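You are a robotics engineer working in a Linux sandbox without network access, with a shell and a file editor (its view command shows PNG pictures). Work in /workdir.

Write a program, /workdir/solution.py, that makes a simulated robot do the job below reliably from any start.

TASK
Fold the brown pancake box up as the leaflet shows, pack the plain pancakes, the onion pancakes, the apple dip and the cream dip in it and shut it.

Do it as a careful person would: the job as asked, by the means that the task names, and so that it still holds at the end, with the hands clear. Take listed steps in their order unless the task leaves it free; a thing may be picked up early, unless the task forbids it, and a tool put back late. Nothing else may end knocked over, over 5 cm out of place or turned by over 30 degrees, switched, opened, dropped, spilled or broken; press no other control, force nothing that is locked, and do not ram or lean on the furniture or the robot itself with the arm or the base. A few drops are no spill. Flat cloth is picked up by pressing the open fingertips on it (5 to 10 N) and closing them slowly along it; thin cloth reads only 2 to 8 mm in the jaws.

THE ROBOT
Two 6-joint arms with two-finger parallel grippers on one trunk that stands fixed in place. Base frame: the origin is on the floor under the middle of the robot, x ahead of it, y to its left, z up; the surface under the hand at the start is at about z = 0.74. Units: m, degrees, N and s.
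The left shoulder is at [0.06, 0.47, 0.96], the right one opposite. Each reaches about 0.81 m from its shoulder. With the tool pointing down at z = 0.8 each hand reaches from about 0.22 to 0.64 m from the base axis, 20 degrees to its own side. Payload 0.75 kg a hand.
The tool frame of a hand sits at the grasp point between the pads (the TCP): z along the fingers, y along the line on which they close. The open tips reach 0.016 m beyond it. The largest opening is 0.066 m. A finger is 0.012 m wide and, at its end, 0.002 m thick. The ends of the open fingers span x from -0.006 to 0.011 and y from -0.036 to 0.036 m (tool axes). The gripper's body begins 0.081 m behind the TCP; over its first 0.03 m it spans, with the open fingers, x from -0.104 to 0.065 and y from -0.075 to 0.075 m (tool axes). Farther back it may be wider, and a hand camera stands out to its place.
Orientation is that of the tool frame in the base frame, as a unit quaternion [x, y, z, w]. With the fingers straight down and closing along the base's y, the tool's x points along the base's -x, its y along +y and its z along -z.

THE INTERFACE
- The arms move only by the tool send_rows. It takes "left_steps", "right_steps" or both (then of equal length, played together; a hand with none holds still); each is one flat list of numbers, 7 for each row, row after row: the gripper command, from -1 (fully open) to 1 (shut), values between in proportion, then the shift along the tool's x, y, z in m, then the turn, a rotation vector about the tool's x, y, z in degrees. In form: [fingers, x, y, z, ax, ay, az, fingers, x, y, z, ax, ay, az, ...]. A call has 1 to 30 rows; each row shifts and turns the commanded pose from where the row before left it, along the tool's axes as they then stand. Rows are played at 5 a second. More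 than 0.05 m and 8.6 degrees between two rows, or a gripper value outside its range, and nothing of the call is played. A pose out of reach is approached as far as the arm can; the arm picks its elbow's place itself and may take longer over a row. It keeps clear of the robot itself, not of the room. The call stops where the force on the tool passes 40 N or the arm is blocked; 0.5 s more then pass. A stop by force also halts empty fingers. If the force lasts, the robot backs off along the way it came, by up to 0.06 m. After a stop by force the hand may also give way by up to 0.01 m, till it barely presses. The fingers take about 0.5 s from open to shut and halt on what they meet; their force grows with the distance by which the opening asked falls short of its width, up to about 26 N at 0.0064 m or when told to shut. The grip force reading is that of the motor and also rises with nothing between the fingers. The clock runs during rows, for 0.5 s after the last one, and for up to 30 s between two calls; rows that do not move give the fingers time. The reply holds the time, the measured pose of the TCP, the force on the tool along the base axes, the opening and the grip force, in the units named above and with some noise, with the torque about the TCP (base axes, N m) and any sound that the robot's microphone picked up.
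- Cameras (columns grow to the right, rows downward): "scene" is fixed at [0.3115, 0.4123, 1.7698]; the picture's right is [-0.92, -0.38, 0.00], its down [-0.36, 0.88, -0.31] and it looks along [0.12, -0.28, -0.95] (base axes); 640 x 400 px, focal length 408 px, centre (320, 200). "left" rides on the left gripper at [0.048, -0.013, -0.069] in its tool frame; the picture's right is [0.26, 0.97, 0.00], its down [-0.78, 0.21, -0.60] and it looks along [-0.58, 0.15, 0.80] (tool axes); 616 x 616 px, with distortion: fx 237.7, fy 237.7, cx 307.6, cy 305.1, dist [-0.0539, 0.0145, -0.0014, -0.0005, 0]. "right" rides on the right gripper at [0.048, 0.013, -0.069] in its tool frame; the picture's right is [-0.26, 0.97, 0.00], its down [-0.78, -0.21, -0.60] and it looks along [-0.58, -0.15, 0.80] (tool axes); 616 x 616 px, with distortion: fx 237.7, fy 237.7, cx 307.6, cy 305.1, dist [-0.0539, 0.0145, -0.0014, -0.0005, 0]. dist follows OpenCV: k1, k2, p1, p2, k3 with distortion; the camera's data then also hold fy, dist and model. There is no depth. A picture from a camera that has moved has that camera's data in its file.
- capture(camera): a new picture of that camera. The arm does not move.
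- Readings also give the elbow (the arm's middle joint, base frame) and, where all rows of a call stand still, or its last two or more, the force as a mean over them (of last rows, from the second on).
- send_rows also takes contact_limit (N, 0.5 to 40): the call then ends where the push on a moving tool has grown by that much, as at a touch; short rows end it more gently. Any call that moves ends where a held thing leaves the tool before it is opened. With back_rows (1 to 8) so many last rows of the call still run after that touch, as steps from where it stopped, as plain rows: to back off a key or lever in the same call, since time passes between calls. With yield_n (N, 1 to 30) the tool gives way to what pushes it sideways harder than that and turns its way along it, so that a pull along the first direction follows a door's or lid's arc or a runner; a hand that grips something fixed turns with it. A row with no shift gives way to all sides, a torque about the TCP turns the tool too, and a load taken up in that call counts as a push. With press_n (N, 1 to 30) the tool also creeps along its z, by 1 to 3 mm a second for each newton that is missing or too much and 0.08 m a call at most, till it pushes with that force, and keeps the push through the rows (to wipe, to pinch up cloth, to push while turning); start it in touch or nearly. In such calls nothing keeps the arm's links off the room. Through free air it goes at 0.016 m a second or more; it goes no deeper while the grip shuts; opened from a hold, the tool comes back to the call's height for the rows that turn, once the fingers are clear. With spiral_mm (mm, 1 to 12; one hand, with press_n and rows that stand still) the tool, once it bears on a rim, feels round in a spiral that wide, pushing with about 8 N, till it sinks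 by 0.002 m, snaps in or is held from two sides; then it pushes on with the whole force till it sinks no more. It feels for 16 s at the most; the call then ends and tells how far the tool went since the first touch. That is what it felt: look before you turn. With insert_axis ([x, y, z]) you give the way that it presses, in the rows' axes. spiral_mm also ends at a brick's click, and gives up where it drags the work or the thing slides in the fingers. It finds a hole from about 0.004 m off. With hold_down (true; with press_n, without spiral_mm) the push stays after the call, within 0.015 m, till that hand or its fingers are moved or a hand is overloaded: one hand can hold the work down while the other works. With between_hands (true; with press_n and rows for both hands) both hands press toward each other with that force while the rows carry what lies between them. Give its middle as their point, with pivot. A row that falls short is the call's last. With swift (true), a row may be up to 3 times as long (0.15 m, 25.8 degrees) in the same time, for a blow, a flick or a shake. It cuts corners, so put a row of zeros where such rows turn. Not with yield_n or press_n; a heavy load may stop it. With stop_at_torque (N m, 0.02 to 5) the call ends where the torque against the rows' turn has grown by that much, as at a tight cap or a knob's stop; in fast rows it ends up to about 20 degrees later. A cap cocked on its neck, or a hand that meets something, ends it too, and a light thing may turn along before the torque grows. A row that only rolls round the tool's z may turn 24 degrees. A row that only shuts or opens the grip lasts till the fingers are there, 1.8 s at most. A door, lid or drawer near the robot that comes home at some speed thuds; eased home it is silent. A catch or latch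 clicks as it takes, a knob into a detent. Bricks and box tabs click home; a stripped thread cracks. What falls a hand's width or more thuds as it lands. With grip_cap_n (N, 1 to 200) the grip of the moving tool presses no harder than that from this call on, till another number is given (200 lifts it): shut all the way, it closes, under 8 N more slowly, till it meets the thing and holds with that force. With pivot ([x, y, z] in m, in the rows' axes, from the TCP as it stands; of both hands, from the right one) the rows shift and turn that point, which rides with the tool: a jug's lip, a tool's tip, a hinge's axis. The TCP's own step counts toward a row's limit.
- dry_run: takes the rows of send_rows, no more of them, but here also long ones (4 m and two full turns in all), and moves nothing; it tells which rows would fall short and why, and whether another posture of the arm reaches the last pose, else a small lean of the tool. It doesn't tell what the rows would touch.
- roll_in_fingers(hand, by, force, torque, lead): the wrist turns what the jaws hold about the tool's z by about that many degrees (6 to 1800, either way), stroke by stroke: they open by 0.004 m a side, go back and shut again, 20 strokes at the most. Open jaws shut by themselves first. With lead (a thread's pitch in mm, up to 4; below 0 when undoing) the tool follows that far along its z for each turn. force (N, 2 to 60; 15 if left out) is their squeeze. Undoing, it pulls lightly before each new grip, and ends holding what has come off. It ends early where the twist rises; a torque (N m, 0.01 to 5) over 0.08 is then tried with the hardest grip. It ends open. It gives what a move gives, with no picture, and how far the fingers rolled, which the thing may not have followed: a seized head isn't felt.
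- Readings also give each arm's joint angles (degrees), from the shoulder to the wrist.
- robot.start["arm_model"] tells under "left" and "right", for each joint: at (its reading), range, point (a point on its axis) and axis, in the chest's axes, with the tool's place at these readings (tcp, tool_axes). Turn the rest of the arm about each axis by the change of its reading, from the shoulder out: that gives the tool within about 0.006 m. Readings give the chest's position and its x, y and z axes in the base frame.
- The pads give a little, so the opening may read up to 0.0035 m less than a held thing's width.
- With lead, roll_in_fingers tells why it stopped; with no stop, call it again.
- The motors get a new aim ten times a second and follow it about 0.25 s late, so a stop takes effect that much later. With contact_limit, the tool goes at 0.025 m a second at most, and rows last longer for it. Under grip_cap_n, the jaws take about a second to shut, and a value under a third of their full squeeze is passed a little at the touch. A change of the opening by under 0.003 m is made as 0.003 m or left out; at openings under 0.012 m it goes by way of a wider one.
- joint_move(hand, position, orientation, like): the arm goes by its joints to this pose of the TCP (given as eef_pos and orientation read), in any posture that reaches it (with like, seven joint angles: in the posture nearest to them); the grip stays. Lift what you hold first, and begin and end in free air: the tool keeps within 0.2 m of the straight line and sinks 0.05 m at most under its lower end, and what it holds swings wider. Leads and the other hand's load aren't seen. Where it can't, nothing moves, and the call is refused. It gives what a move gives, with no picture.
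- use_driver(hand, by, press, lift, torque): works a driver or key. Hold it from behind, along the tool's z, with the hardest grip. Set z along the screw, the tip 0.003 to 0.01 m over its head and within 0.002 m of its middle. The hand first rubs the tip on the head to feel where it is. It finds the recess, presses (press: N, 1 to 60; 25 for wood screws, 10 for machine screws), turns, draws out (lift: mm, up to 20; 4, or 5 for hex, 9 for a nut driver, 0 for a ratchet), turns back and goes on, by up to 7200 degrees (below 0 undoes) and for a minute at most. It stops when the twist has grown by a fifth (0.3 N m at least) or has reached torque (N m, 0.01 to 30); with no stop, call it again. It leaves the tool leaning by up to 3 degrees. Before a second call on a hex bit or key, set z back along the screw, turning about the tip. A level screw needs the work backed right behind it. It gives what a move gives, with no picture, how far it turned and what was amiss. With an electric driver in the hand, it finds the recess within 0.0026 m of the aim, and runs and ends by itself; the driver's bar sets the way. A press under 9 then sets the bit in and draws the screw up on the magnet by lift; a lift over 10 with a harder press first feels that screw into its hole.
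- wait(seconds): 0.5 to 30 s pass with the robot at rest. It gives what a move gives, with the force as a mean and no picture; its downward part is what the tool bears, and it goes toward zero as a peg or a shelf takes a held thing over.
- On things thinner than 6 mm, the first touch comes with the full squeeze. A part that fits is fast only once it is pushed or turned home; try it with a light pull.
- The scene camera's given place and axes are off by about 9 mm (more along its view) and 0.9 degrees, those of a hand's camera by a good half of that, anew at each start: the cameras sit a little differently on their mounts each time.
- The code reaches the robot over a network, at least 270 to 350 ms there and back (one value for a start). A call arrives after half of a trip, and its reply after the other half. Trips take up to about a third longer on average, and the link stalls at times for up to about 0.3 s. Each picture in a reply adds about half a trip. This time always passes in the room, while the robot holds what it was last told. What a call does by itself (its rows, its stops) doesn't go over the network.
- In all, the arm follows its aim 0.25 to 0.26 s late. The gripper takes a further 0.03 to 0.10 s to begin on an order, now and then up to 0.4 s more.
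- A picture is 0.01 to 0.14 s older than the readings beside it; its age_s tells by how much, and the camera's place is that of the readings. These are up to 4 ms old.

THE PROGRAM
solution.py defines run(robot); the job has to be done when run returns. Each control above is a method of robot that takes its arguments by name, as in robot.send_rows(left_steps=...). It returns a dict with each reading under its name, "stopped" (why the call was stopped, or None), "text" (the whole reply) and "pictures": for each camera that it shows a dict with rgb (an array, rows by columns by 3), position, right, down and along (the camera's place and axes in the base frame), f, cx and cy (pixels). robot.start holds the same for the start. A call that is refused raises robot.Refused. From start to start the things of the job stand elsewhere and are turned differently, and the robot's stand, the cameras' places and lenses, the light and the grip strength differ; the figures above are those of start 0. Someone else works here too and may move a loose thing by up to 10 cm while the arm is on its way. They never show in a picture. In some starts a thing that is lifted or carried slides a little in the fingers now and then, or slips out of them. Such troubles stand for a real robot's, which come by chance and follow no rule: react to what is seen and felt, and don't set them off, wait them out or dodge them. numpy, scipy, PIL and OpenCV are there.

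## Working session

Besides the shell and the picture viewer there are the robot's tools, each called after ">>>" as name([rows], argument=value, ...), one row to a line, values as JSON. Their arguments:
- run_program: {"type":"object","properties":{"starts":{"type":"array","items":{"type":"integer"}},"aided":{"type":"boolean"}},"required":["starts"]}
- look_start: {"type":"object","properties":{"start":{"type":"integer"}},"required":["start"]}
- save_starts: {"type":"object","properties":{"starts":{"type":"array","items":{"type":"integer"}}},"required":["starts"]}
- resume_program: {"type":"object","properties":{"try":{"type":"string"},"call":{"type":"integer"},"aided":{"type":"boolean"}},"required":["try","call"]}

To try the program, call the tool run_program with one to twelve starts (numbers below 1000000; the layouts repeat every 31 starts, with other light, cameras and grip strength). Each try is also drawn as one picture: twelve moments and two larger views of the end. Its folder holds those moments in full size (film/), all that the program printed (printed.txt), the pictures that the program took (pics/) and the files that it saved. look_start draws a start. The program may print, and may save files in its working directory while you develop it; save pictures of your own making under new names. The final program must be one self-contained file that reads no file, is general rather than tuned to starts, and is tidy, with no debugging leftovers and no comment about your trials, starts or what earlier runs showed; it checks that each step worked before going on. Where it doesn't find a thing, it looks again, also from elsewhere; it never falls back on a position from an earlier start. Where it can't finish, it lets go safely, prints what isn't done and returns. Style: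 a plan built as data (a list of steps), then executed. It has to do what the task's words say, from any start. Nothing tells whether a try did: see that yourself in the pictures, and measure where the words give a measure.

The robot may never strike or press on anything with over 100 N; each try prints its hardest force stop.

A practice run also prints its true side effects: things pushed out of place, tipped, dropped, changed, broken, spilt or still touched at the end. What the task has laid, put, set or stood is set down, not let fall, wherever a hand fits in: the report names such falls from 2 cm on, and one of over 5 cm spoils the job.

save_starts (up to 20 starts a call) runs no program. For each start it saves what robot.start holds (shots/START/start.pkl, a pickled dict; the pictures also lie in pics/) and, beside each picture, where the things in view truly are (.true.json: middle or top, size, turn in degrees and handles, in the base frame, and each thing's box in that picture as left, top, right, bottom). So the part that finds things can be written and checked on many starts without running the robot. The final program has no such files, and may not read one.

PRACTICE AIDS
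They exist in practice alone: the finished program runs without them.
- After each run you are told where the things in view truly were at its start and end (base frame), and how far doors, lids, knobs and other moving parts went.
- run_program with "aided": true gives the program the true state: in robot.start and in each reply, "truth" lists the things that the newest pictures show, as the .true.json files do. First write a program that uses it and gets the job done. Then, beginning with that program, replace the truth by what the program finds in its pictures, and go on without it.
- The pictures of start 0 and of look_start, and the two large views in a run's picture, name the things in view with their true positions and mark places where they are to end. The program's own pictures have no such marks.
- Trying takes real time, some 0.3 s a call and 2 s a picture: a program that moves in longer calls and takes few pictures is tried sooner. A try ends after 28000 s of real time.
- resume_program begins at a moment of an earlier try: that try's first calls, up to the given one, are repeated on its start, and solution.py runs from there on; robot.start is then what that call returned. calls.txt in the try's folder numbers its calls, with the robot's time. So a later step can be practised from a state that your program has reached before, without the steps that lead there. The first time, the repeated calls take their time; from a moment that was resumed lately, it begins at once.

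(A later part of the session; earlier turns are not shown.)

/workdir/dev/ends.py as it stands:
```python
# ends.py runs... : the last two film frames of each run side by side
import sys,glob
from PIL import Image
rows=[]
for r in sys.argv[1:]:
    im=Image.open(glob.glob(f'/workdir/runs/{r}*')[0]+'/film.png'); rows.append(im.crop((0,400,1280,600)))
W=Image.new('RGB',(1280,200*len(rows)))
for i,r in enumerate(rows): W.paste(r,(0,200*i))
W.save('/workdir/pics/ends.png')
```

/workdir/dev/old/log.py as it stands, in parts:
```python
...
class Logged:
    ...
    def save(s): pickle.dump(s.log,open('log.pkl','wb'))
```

```bash
cd /workdir && python3 dev/ends.py 103_start133 103_start138 103_start143; sed -n 1,130p src/f_fold.py; sed -n 40,130p runs/103_start143/calls.txt | tr '\n' ';'
```

```text
# ---------------------------------------------------------------- folding

BENCH = Box(0.423, 0.295, -81)  # where the first end of the box is folded
TURNED = Box(0.405, 0.188, 95, mirror=-1)  # and where the second
SPRUNG_SIDE = {"left outer": 50, "left rim": 42, "left inner": 33}  # an end wall that is creased but not yet locked
PAD = np.array([2.5, 0.0, 6.0]) * MM

# Ways to hold the box down: place, hand's angles, gap, which edge of the fingertips bears, and force.
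HOLDS = {"flap": ((210, -24, CARD), (165, 53, 90), 60, (5, 0), 16),
         "wall": ((86, -16, 63), (178, 35, 90), 60, (5, 0), 24),
         "rim": ((100, -15, 66), (178, 10, -90), 60, (-5, 0), 24)}


def sprung(angle):
    """Where a crease comes to rest after it has been bent so far."""
    return 0.572 * max(angle - 12.6, 0)


def flat(x, y, z=0.0):
    return np.array([x, y, z]) * MM


def prying(box, panel, edge, slope, azimuth, dip, gap, depth=13):
    """The lower finger under a panel: its pad at the panel's edge, or its tip on the face once that is steeper."""
    inset = depth * (slope > dip)
    spot = np.array(edge) - np.multiply(PANELS[panel][1], inset)
    pad = fingertip(-1, gap) - flat(0, 0, depth - inset)
    return Pose(box.on(panel, *spot, 0), box.pointing(azimuth, dip), gap, pad)


class Folder(Finder):
    def steer(self, way, **options):
        """Lead the working hand through pairs of the box's state and the hand's pose."""
        self.worker.move(*[pose for _, pose in way], **options)
        self.box = way[-1][0]

    def lead(self, panel, grasp, *states, lift=0):
        """Take the box through these states by a panel that the left hand holds."""
        way = [(self.box, None)]
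        for state in states:
            way += [(box, box.carry(panel, grasp).but(shift=UP * lift * MM)) for box in way[-1][0].toward(state)]
        self.steer(way[1:])
        require(self.left.opening > 0.8, f"the {panel} slipped from the fingers")

    def approach(self, pose, run_up, ahead=0):
        """Bring the left hand to a pose from above the walls, the last part along its fingers."""
        above = pose.backed(run_up).aloft()
        self.worker.travel(above.but(shift=self.box.axes @ flat(0, -ahead)))
        self.worker.move(above, pose.backed(run_up), pose, step=14)

    def retreat(self, run_up):
        back = self.worker.goal.backed(run_up)
        self.worker.move(back, back.aloft(), step=16)

    def pinch_up(self, panel, edge, azimuth, side, gap, force, angle=52):
        """Raise a flat flap between one fingertip at its edge and one pressed down at its crease."""
        arm, inward, shove = self.left, heading(azimuth), 3
        level = np.degrees((CARD - 0.3) / gap)

        def grasp(depth, height, tilt, push=0):
            axes = turn(np.cross(inward, UP), tilt) @ frame(-UP, inward * side)
            return Pose(flat(*edge, height) + inward * depth * MM, axes, gap, fingertip(-side, gap), -UP * push)

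        def pose(*values):
            return self.box.carry("floor", grasp(*values))

        require(self.locate([arm.look_from(pose(-8, 50, 8))]), "the box has been moved")
        arm.move(pose(-8, 3, 8), step=10)
        arm.move(pose(-6, 0, 8), pose(shove, 0, 8), pose(shove, 0, level), pose(shove, 0, level, 1.7 * force),
                 step=2.5, rest=1)
        arm.grip(0, rows=5, cap=force)
        self.box = self.box.shifted(*inward[:2] * shove)
        say("pinched")
        shut = grasp(0, 0, level, 1.7 * force).but(gap=0)
        self.lead(panel, shut, self.box.but({panel: angle}))
        say("raised")
        require(arm.opening > gap - 15, f"the {panel} slipped from the fingers")
        self.lead(panel, shut, self.box.but({panel: sprung(angle) + 4}))
        self.box = self.box.but({panel: sprung(angle)})
        say("eased")
        arm.play([(arm.goal.but(gap=FULL_GAP, push=-UP * 5), arm.q_goal)] * 3, grip_cap_n=200)
        arm.move(arm.goal.backed(20).but(shift=UP * 0.005), arm.goal.backed(20).but(shift=UP * 0.06), step=12)
        say("off")

    def raise_back_wall(self):
        """Take the box by its raised back ear, draw it to the bench and stand the back wall up with it."""
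        arm, ear = self.left, "left back ear"

        def grasp(slant, gap=0):
            return Pose(flat(-136, 106, CARD / 2), pointing(-slant, 0), gap, PAD)

        def way_in(slant):
            around = self.box.carry(ear, grasp(slant, 44))
            run_up = -unit(around.axes[:, 2] * [1, 1, 0]) * 0.05
            return around.but(shift=run_up + UP * 0.06), around.but(shift=run_up + UP * 0.004), around

        self.box = self.box.but({ear: 42})
        slant = next((slant for slant in (40, 30, 20, 10, 0, -10) if arm.slack(*way_in(slant)) > 4), -20)
        arm.travel(way_in(slant)[0])
        arm.move(*way_in(slant)[1:], step=10)
        say("around")
        arm.grip(0, rows=4)
        say("gripped")
        require(arm.opening > 0.8, f"the {ear} was missed")
        far = max(self.box.outline(name)[:, 0].max() for name in PANELS)
        turned = self.box.but({ear: 42}, y=BENCH.y, yaw=BENCH.yaw)
        turned.x = min(0.40, turned.x + far - turned.outline("tuck")[:, 0].max())
        self.lead(ear, grasp(slant), turned, lift=2)
        if slant < 40:
            arm.grip(12)
            arm.move(turned.carry(ear, grasp(40, 12)))
            arm.grip(0)
        say("turned")
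        for wall, angle in [(10, 40), (25, 27), (45, 7), (62, 0)]:
            self.lead(ear, grasp(40), turned.but({"back wall": wall, ear: angle}), lift=4)
            say(f"{wall} {angle}")
        self.lead(ear, grasp(40), self.box.but(x=BENCH.x), lift=4)
        self.hold("flap")
        over_and_back = [(110, 0), (132, -7), (110, 0), (70, 4)]
        self.lead(ear, grasp(40), *[self.box.but({"back wall": w, ear: e}) for w, e in over_and_back], lift=2)
        say("eased")
        self.box = self.box.but({"back wall": 56, ear: 5})
        arm.grip(30)
        back = arm.goal.backed(60)
        arm.move(back, back.but(shift=self.box.axes @ flat(0, -100)).aloft())
        say("released")

    def hold(self, where):
40 96.5 s send_rows;41 99.9 s send_rows;42 102.3 s send_rows;43 103.7 s send_rows;44 106.1 s send_rows;45 108.0 s send_rows;46 110.4 s send_rows;47 110.7 s capture;48 113.1 s send_rows;49 113.4 s capture;50 116.6 s send_rows;51 124.2 s send_rows;52 127.5 s send_rows;53 129.3 s send_rows;54 133.8 s send_rows;55 135.2 s send_rows;56 136.8 s send_rows;57 138.7 s send_rows;58 140.5 s send_rows;59 143.2 s send_rows;60 147.0 s send_rows;61 148.8 s send_rows;62 151.5 s send_rows;63 158.4 s send_rows;64 160.0 s send_rows;65 161.6 s send_rows;66 164.3 s send_rows;67 166.5 s send_rows;68 166.8 s capture;69 168.8 s send_rows;70 169.2 s capture;71 174.2 s send_rows;72 174.5 s capture;73 176.7 s send_rows;74 180.1 s send_rows;75 186.7 s send_rows;76 190.4 s send_rows;77 192.0 s send_rows;78 193.6 s send_rows;79 196.1 s send_rows;80 197.9 s send_rows;81 200.6 s send_rows;82 201.8 s send_rows;83 204.1 s send_rows;84 205.7 s send_rows;85 209.8 s send_rows;86 210.8 s send_rows;87 212.0 s send_rows;88 214.9 s send_rows;89 215.2 s capture;90 217.6 s send_rows;91 217.9 s capture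;92 220.7 s send_rows;93 228.0 s send_rows;94 228.3 s capture;95 230.3 s send_rows;96 230.7 s capture;97 236.7 s send_rows;98 238.5 s send_rows;99 241.2 s send_rows;100 245.2 s send_rows;101 245.5 s capture;102 247.6 s send_rows;103 251.1 s send_rows;104 257.7 s send_rows;105 261.8 s send_rows;106 263.5 s send_rows;107 265.1 s send_rows;108 267.5 s send_rows;109 269.4 s send_rows;110 272.0 s send_rows;111 273.2 s send_rows;112 275.5 s send_rows;113 277.3 s send_rows;114 281.3 s send_rows;115 282.3 s send_rows;116 283.5 s send_rows;117 286.4 s send_rows;118 286.7 s capture;119 287.9 s joint_move;120 290.2 s send_rows;121 290.5 s capture;122 293.3 s send_rows;123 300.5 s send_rows;124 300.8 s capture;125 302.8 s send_rows;126 303.2 s capture;127 309.1 s send_rows;128 311.0 s send_rows;129 313.6 s send_rows;130 317.6 s send_rows;
```

View /workdir/pics/ends.png

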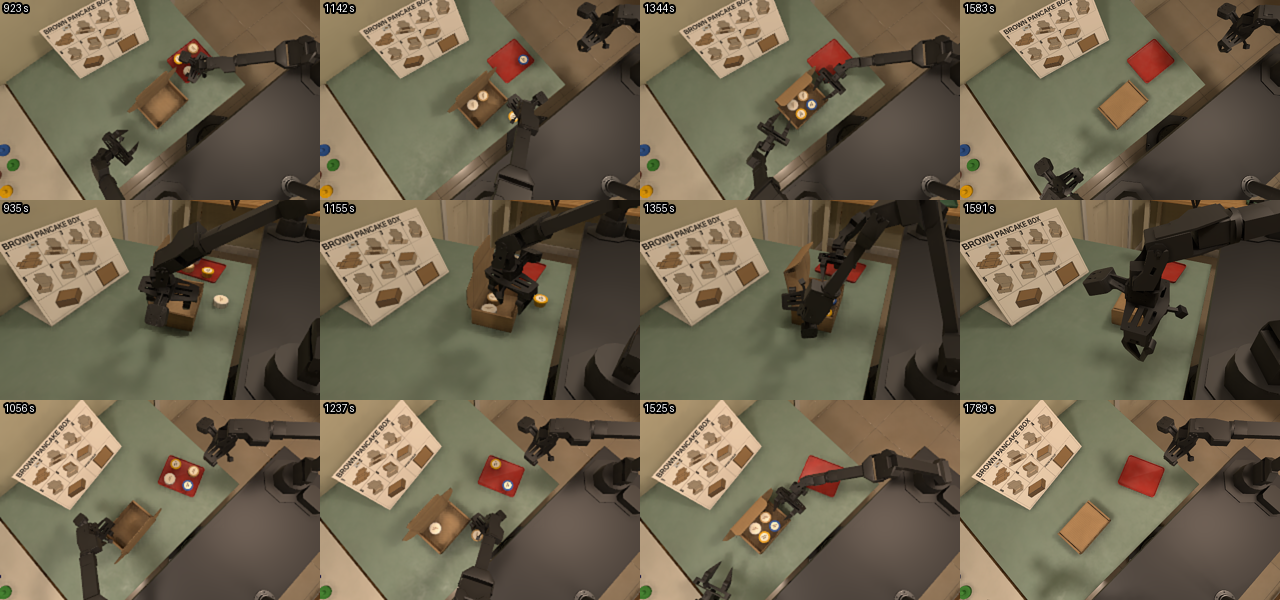

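>>> save_starts(starts=[143,133])

```text
shots/143: start.pkl, pics/000_scene.true.json, pics/000_right.true.json, pics/000_left.true.json
shots/133: start.pkl, pics/000_scene.true.json, pics/000_right.true.json, pics/000_left.true.json
```

```bash
cd /workdir; ls runs/103_start138/pics | grep left.png | tail -18 | tr '\n' ' '; python3 - <<'EOF'
from PIL import Image
import glob
fs=sorted(glob.glob('/workdir/runs/103_start138/pics/*left.png'))
pick=[fs[-10],fs[-8],fs[-2]]
g=sorted(glob.glob('/workdir/runs/103_start143/pics/*left.png'))
print([f[-12:] for f in g[10:24]])
pick+=[g[13],g[18],g[23]]
W=Image.new('RGB',(462*3,462*2))
for i,f in enumerate(pick): W.paste(Image.open(f).resize((462,462)),(i%3*462,i//3*462))
W.save('/workdir/pics/c138.png')
EOF
FAST=1 python3 dev/replay.py 103_start143 3 | tail -12; grep -h -E "pinched|raised" runs/07[1-4]*/printed.txt runs/082*/printed.txt | cut -c1-110 | awk 'NR%1==0' | head -70
```

```text
545_left.png 549_left.png 551_left.png 560_left.png 564_left.png 567_left.png 581_left.png 583_left.png 601_left.png 603_left.png 634_left.png 636_left.png 650_left.png 652_left.png 672_left.png 674_left.png 683_left.png 685_left.png ['061_left.png', '063_left.png', '088_left.png', '091_left.png', '093_left.png', '114_left.png', '116_left.png', '120_left.png', '122_left.png', '128_left.png', '148_left.png', '151_left.png', '154_left.png', '157_left.png']
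== 0 find the flat box last capture 0
calib [ -0.073  -0.44    0.825   3.151   1.525   0.58    1.061  -3.412   7.613   6.392   0.429  -0.157  -0.105 -20.762   1.988   1.778] 1681
left agree [0.992 0.981 1.    0.981 0.971 0.985 1.    0.996] box 0.362179033819849 0.15476107810131481 -66.22229297559704
calib [ 0.023 -0.094  0.158 -0.271  0.006  1.164 -2.349 -1.685  2.734 -3.696 -0.476  0.032 -0.009 -0.141  1.064 -1.054] 1399
right agree [0.981 0.974 0.98  0.988 0.979 0.987] box 0.3746853273810039 0.1634721936727404 -65.27582964653958
twist -0.9464633290574653 shift [-22.929  -3.428   0.   ]
== 1 lift the left back ear last capture 34
  fit [ 0.   0.4 -0. ] 101 agree 0.98
  fit [-3.2 -0.1 -0.7] 470 agree 1.00 left back ear 23
== 2 raise the back wall last capture 49
  fit [-4.3 -1.8 -0.6] 238 agree 1.00 back wall 54
== 3 lift the left inner wall last capture 70
#39 pinched l(-164,94,-1) e(1.2,-0.2,-1.0) F(-1,5,14) op59.7 | 
#40 raised l(-140,93,51) e(1.2,-1.0,-1.2) F(-3,-7,13) op58.5 | 
#77 pinched l(-240,-33,-1) e(-2.3,-1.0,-0.8) F(-3,-1,17) op65.5 | 
#78 raised l(-217,-33,52) e(-3.0,-1.1,0.6) F(-3,-1,18) op60.6 | 
#90 pinched l(55,-133,-0) e(-0.4,-2.4,-0.1) F(-3,-5,22) op65.5 | 
#91 raised l(54,-116,47) e(-1.1,-2.7,2.4) F(-6,-10,25) op61.2 | 
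#209 raised l(-100,-17,108) e(-4.0,2.8,0.8) F(-2,1,4) op0.0 | 
#269 pinched l(-240,-32,-1) e(-2.5,-0.0,-0.5) F(-3,0,18) op65.5 | 
#270 raised l(-218,-32,52) e(-3.6,0.0,0.4) F(-8,7,21) op60.6 | 
#311 raised l(-97,-20,107) e(-0.8,0.1,0.0) F(-3,7,5) op0.0 | 
#39 pinched l(-164,93,0) e(0.9,-1.3,0.1) F(0,-2,14) op58.7 | 
#40 raised l(-140,93,52) e(1.1,-1.1,0.1) F(-5,-6,15) op58.5 | 
#74 pinched l(-240,-33,-0) e(-2.3,-1.2,-0.3) F(-3,-4,24) op65.8 | 
#75 raised l(-218,-33,52) e(-3.8,-1.0,1.0) F(-6,-5,19) op60.5 | 
#87 pinched l(58,-136,1) e(2.9,-5.4,0.9) F(-5,-9,25) op60.3 | 
#88 raised l(58,-118,47) e(2.6,-4.4,2.1) F(-6,-12,26) op60.1 | 
#206 raised l(-96,-19,107) e(-0.5,1.4,-0.1) F(-2,-1,4) op0.0 | 
#264 pinched l(-240,-31,0) e(-2.6,1.2,0.1) F(-1,3,18) op65.6 | 
#265 raised l(-218,-31,53) e(-3.9,1.1,1.3) F(-7,5,18) op60.5 | 
#306 raised l(-97,-19,109) e(-1.0,1.0,1.4) F(-2,6,6) op0.0 | 
#40 pinched l(-167,92,-0) e(-1.8,-1.7,-0.1) F(-2,2,16) op59.5 | 
#41 raised l(-143,92,51) e(-2.0,-1.7,-0.7) F(-6,-6,12) op59.2 | 
#78 pinched l(-238,-32,-1) e(-0.7,-0.0,-0.7) F(-1,-3,21) op65.7 | 
#79 raised l(-216,-32,52) e(-2.1,0.3,0.6) F(-4,-3,19) op61.1 | 
#91 pinched l(54,-134,0) e(-0.9,-2.9,0.2) F(-4,-6,23) op63.5 | 
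#92 raised l(54,-117,47) e(-0.6,-3.6,1.9) F(-7,-11,25) op60.1 | 
#213 raised l(-98,-17,108) e(-1.8,2.6,0.5) F(-2,2,5) op0.0 | 
#272 pinched l(-239,-29,-0) e(-1.3,2.8,-0.5) F(-1,4,17) op65.1 | 
#273 raised l(-217,-30,52) e(-2.7,2.5,0.6) F(-6,8,21) op60.8 | 
#314 raised l(-98,-21,109) e(-2.3,-0.7,1.3) F(-3,9,5) op0.0 | 
#39 pinched l(-166,93,1) e(-1.2,-0.9,1.0) F(-1,1,14) op59.4 | 
#40 raised l(-142,94,53) e(-0.4,-0.2,0.9) F(-6,-6,14) op59.0 | 
#77 pinched l(-241,-35,1) e(-3.0,-2.6,0.9) F(-4,-3,21) op65.9 | 
#78 raised l(-218,-34,53) e(-4.2,-2.0,1.9) F(-5,-4,20) op60.8 | 
#90 pinched l(54,-133,2) e(-0.7,-2.4,1.7) F(-4,-3,28) op65.9 | 
#91 raised l(54,-117,49) e(-0.6,-3.9,3.7) F(-8,-11,26) op59.8 | 
#210 raised l(-98,-21,107) e(-1.8,-0.5,-0.2) F(-2,2,4) op0.0 | 
#266 pinched l(-242,-33,1) e(-4.5,-0.8,1.1) F(-3,1,22) op62.3 | 
#267 raised l(-218,-33,53) e(-4.1,-1.2,2.1) F(-8,6,22) op61.2 | 
#308 raised l(-98,-21,108) e(-2.2,-0.7,0.4) F(-1,9,5) op0.0 | 
#39 pinched l(-165,92,-1) e(0.7,-1.7,-0.6) F(-1,-6,11) op59.5 | 
#40 raised l(-141,92,51) e(0.8,-1.7,-1.3) F(-4,-8,15) op58.8 | 
#77 pinched l(-239,-33,-1) e(-1.5,-0.6,-0.8) F(-1,0,15) op65.7 | 
#78 raised l(-217,-33,52) e(-2.6,-0.8,0.3) F(-6,-5,15) op60.6 | 
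#90 pinched l(53,-133,-1) e(-2.1,-2.1,-0.6) F(0,-3,21) op65.1 | 
#91 raised l(53,-116,46) e(-2.3,-2.7,1.1) F(-8,-10,22) op60.5 | 
#210 raised l(-98,-19,108) e(-1.9,0.6,0.5) F(-2,0,5) op0.0 | 
#267 pinched l(-242,-32,-1) e(-4.6,-0.3,-0.7) F(-3,0,21) op57.8 | 
#268 raised l(-217,-32,52) e(-3.0,-0.3,1.1) F(-6,6,24) op57.5 | 
#310 raised l(-98,-20,107) e(-1.6,0.1,0.2) F(-3,8,5) op0.0 | 
```

View /workdir/pics/c138.png

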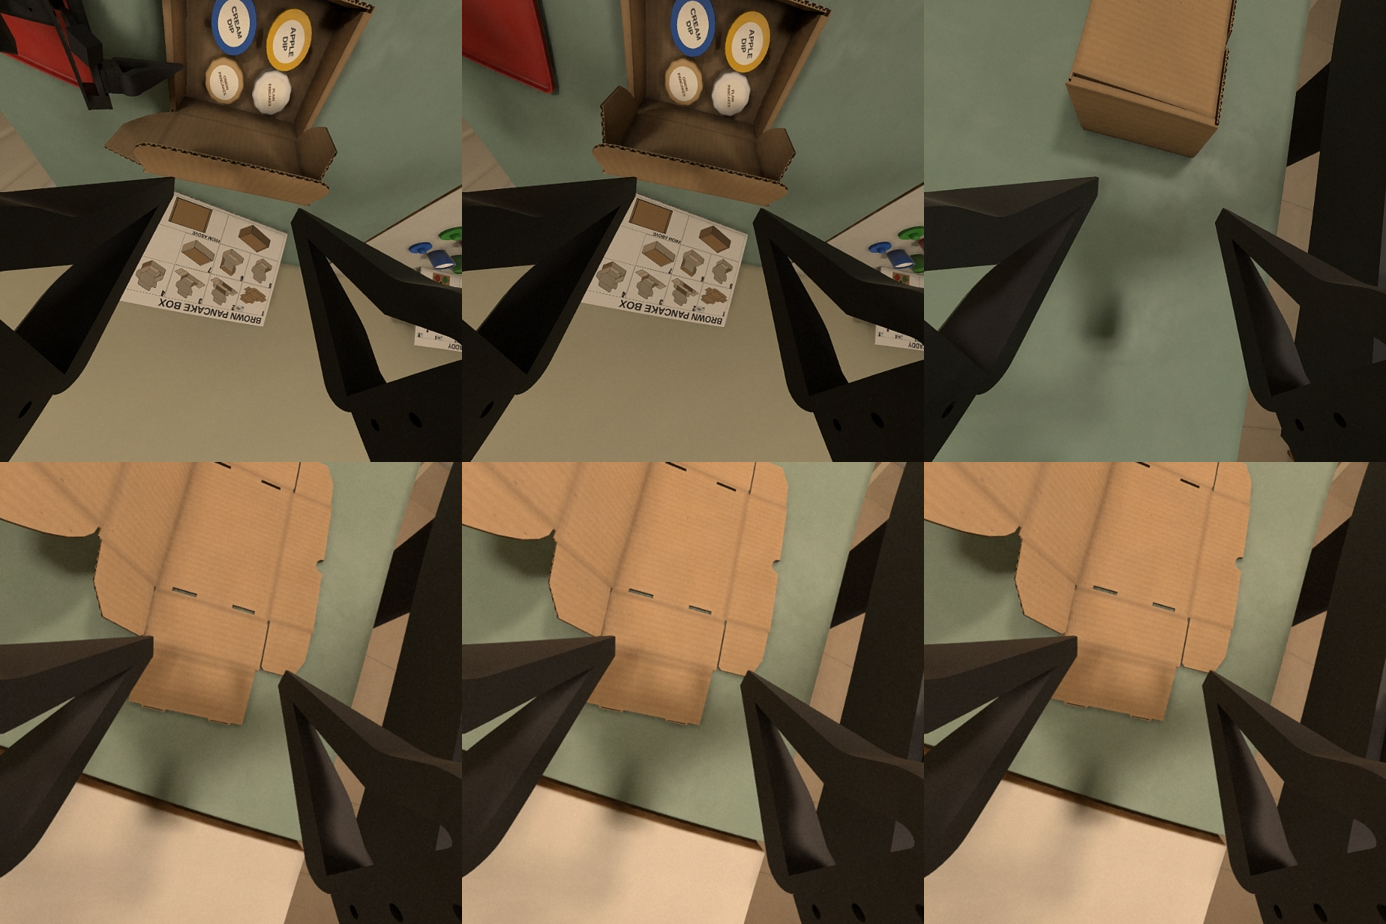

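```bash
cd /workdir && md5sum solution.py && wc -l solution.py && grep -n "say(\|# dev\|truth\|open(" solution.py; awk 'length>120' solution.py | wc -l
```

```text
03ba477b931104b7ae33794301a363f9  solution.py
1656 solution.py
0
```

>>> run_program(starts=[158,171])

```text
start 158: the program ran to its end; ended at 1589 s after 615 calls; force stops 0; side effects: none; picture: runs/105_start158/film.png
truly, at the start (base frame, m): brown pancake box middle [0.396, 0.256, 0.741], turned -79.0 degrees; plain pancakes middle [0.493, -0.014, 0.757], turned -69.0 degrees; brown pancake box inside top [0.4, 0.257, 0.743], turned -79.0 degrees; onion pancakes middle [0.432, -0.124, 0.757], turned -69.0 degrees; apple dip middle [0.522, -0.09, 0.757], turned -69.0 degrees; cream dip middle [0.403, -0.047, 0.757], turned -69.0 degrees; brown pancake box front wall middle [0.298, 0.236, 0.741], turned to 0.0 degrees (shut 90.0, open 0.0); brown pancake box right outer wall middle [0.423, 0.123, 0.741], turned to 0.0 degrees (shut 90.0, open 0.0); brown pancake box right front ear middle [0.325, 0.108, 0.741], turned to -0.0 degrees (shut 90.0, open 0.0); brown pancake box right wall top middle [0.43, 0.089, 0.741], turned to 0.0 degrees (shut 90.0, open 0.0); brown pancake box back wall middle [0.495, 0.276, 0.741], turned to -0.0 degrees (shut 90.0, open 0.0); brown pancake box right inner wall middle [0.437, 0.056, 0.741], turned to 0.0 degrees (shut 90.0, open 0.0); brown pancake box right back ear middle [0.52, 0.147, 0.741], turned to 0.0 degrees (shut 90.0, open 0.0); brown pancake box left front ear middle [0.273, 0.364, 0.741], turned to -0.0 degrees (shut 90.0, open 0.0); brown pancake box left outer wall middle [0.37, 0.388, 0.741], turned to 0.0 degrees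 (shut 90.0, open 0.0); brown pancake box left wall top middle [0.363, 0.422, 0.741], turned to 0.0 degrees (shut 90.0, open 0.0)
truly, at the end (base frame, m): brown pancake box middle [0.42, 0.205, 0.741], turned -86.0 degrees; brown pancake box left wall top middle [0.413, 0.305, 0.804], turned to 94.6 degrees (shut 90.0, open 0.0); brown pancake box left outer wall middle [0.413, 0.308, 0.773], turned to 89.6 degrees (shut 90.0, open 0.0); brown pancake box left lid wing middle [0.413, 0.297, 0.778], turned to 89.0 degrees (shut 90.0, open 0.0); small red tray middle [0.462, -0.069, 0.746], turned -69.0 degrees; brown pancake box lid middle [0.421, 0.205, 0.802], turned to 90.8 degrees (shut 90.0, open 0.0); brown pancake box front wall middle [0.351, 0.2, 0.773], turned to 89.2 degrees (shut 90.0, open 0.0); brown pancake box right wall top middle [0.427, 0.105, 0.804], turned to 94.2 degrees (shut 90.0, open 0.0); brown pancake box right outer wall middle [0.428, 0.102, 0.773], turned to 89.6 degrees (shut 90.0, open 0.0); brown pancake box right inner wall middle [0.427, 0.109, 0.773], turned to 85.1 degrees (shut 90.0, open 0.0); brown pancake box right lid wing middle [0.426, 0.114, 0.778], turned to 91.0 degrees (shut 90.0, open 0.0); brown pancake box back wall middle [0.489, 0.21, 0.773], turned to 91.2 degrees (shut 90.0, open 0.0)
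truly, parts that move: brown pancake box front wall turns from 90 (shut) to 0 (open) degrees: 0 at the start, 0 to 152 on the way, 89.2 at the end; brown pancake box right outer wall turns from 90 (shut) to 0 (open) degrees: 0 at the start, -2.3 to 90.4 on the way, 89.6 at the end; brown pancake box right front ear turns from 90 (shut) to 0 (open) degrees: -0 at the start, -39.6 to 165.8 on the way, 89.6 at the end; brown pancake box right wall top turns from 90 (shut) to 0 (open) degrees: 0 at the start, -0.6 to 95.5 on the way, 94.2 at the end; brown pancake box back wall turns from 90 (shut) to 0 (open) degrees: -0 at the start, -0 to 151.5 on the way, 91.2 at the end; brown pancake box right inner wall turns from 90 (shut) to 0 (open) degrees: 0 at the start, 0 to 108.2 on the way, 85.1 at the end; brown pancake box right back ear turns from 90 (shut) to 0 (open) degrees: 0 at the start, -29.8 to 158.4 on the way, 89.6 at the end; brown pancake box left front ear turns from 90 (shut) to 0 (open) degrees: -0 at the start, -18.8 to 160.3 on the way, 89.6 at the end
The box is folded, packed and shut.

start 171: the program ran to its end; ended at 1734 s after 672 calls; force stops 0; side effects: none; picture: runs/105_start171/film.png
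truly, at the start (base frame, m): brown pancake box middle [0.336, 0.235, 0.741], turned -92.0 degrees; plain pancakes middle [0.506, -0.125, 0.757], turned -155.0 degrees; brown pancake box inside top [0.34, 0.235, 0.743], turned -92.0 degrees; onion pancakes middle [0.39, -0.073, 0.757], turned -155.0 degrees; apple dip middle [0.431, -0.16, 0.757], turned -155.0 degrees; cream dip middle [0.465, -0.038, 0.757], turned -155.0 degrees; brown pancake box back wall middle [0.436, 0.233, 0.741], turned to -0.0 degrees (shut 90.0, open 0.0); brown pancake box right outer wall middle [0.332, 0.101, 0.741], turned to 0.0 degrees (shut 90.0, open 0.0); brown pancake box front wall middle [0.235, 0.238, 0.741], turned to 0.0 degrees (shut 90.0, open 0.0); small red tray middle [0.448, -0.099, 0.746], turned -155.0 degrees; brown pancake box right back ear middle [0.431, 0.102, 0.741], turned to 0.0 degrees (shut 90.0, open 0.0); brown pancake box right wall top middle [0.331, 0.066, 0.741], turned to 0.0 degrees (shut 90.0, open 0.0); brown pancake box left outer wall middle [0.339, 0.37, 0.741], turned to 0.0 degrees (shut 90.0, open 0.0); brown pancake box right inner wall middle [0.33, 0.031, 0.741], turned to 0.0 degrees (shut 90.0, open 0.0); brown pancake box right front ear middle [0.233, 0.107, 0.741], turned to -0.0 degrees (shut 90.0, open 0.0); brown pancake box left back ear middle [0.438, 0.364, 0.741], turned to 0.0 degrees (shut 90.0, open 0.0)
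truly, at the end (base frame, m): brown pancake box middle [0.423, 0.204, 0.741], turned -86.0 degrees; small red tray middle [0.448, -0.099, 0.746], turned -155.0 degrees; brown pancake box left wall top middle [0.417, 0.304, 0.804], turned to 93.9 degrees (shut 90.0, open 0.0); brown pancake box left outer wall middle [0.416, 0.307, 0.773], turned to 89.6 degrees (shut 90.0, open 0.0); brown pancake box left lid wing middle [0.416, 0.296, 0.778], turned to 89.0 degrees (shut 90.0, open 0.0); brown pancake box lid middle [0.423, 0.204, 0.802], turned to 90.9 degrees (shut 90.0, open 0.0); brown pancake box right wall top middle [0.429, 0.104, 0.804], turned to 93.8 degrees (shut 90.0, open 0.0); brown pancake box front wall middle [0.354, 0.199, 0.773], turned to 89.3 degrees (shut 90.0, open 0.0); brown pancake box right outer wall middle [0.43, 0.101, 0.773], turned to 89.6 degrees (shut 90.0, open 0.0); brown pancake box right inner wall middle [0.429, 0.108, 0.773], turned to 85.5 degrees (shut 90.0, open 0.0); brown pancake box right lid wing middle [0.428, 0.113, 0.778], turned to 91.6 degrees (shut 90.0, open 0.0); brown pancake box back wall middle [0.491, 0.208, 0.773], turned to 91.1 degrees (shut 90.0, open 0.0)
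truly, parts that move: brown pancake box back wall turns from 90 (shut) to 0 (open) degrees: -0 at the start, -0.1 to 152 on the way, 91.1 at the end; brown pancake box right outer wall turns from 90 (shut) to 0 (open) degrees: 0 at the start, -2.2 to 90.4 on the way, 89.6 at the end; brown pancake box front wall turns from 90 (shut) to 0 (open) degrees: 0 at the start, 0 to 150.6 on the way, 89.3 at the end; brown pancake box right back ear turns from 90 (shut) to 0 (open) degrees: 0 at the start, -27.1 to 159.7 on the way, 89.6 at the end; brown pancake box right wall top turns from 90 (shut) to 0 (open) degrees: 0 at the start, -0.3 to 97.6 on the way, 93.8 at the end; brown pancake box left outer wall turns from 90 (shut) to 0 (open) degrees: 0 at the start, -2.9 to 90.4 on the way, 89.6 at the end; brown pancake box right inner wall turns from 90 (shut) to 0 (open) degrees: 0 at the start, 0 to 112.2 on the way, 85.5 at the end; brown pancake box right front ear turns from 90 (shut) to 0 (open) degrees: -0 at the start, -34 to 167.7 on the way, 89.6 at the end
Could not pack the plain pancakes: the plain pancakes has been moved.
The box is folded, packed and shut.
```

```bash
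cd /workdir && cat dev/ends.py | head -30; python3 dev/ends.py 105_start158 105_start171; ls runs/105_start158 runs/105_start158/film; cat runs/105_start171/printed.txt
```

```text
# ends.py runs... : the last two film frames of each run side by side
import sys,glob
from PIL import Image
rows=[]
for r in sys.argv[1:]:
    im=Image.open(glob.glob(f'/workdir/runs/{r}*')[0]+'/film.png'); rows.append(im.crop((0,400,1280,600)))
W=Image.new('RGB',(1280,200*len(rows)))
for i,r in enumerate(rows): W.paste(r,(0,200*i))
W.save('/workdir/pics/ends.png')
runs/105_start158:
calls.txt
film
film.png
pics
printed.txt
solution.py

runs/105_start158/film:
00_0s.png
01_56s.png
02_100s.png
03_164s.png
04_231s.png
05_371s.png
06_523s.png
07_765s.png
08_896s.png
09_1104s.png
10_1298s.png
11_1589s.png
Could not pack the plain pancakes: the plain pancakes has been moved.
The box is folded, packed and shut.
```

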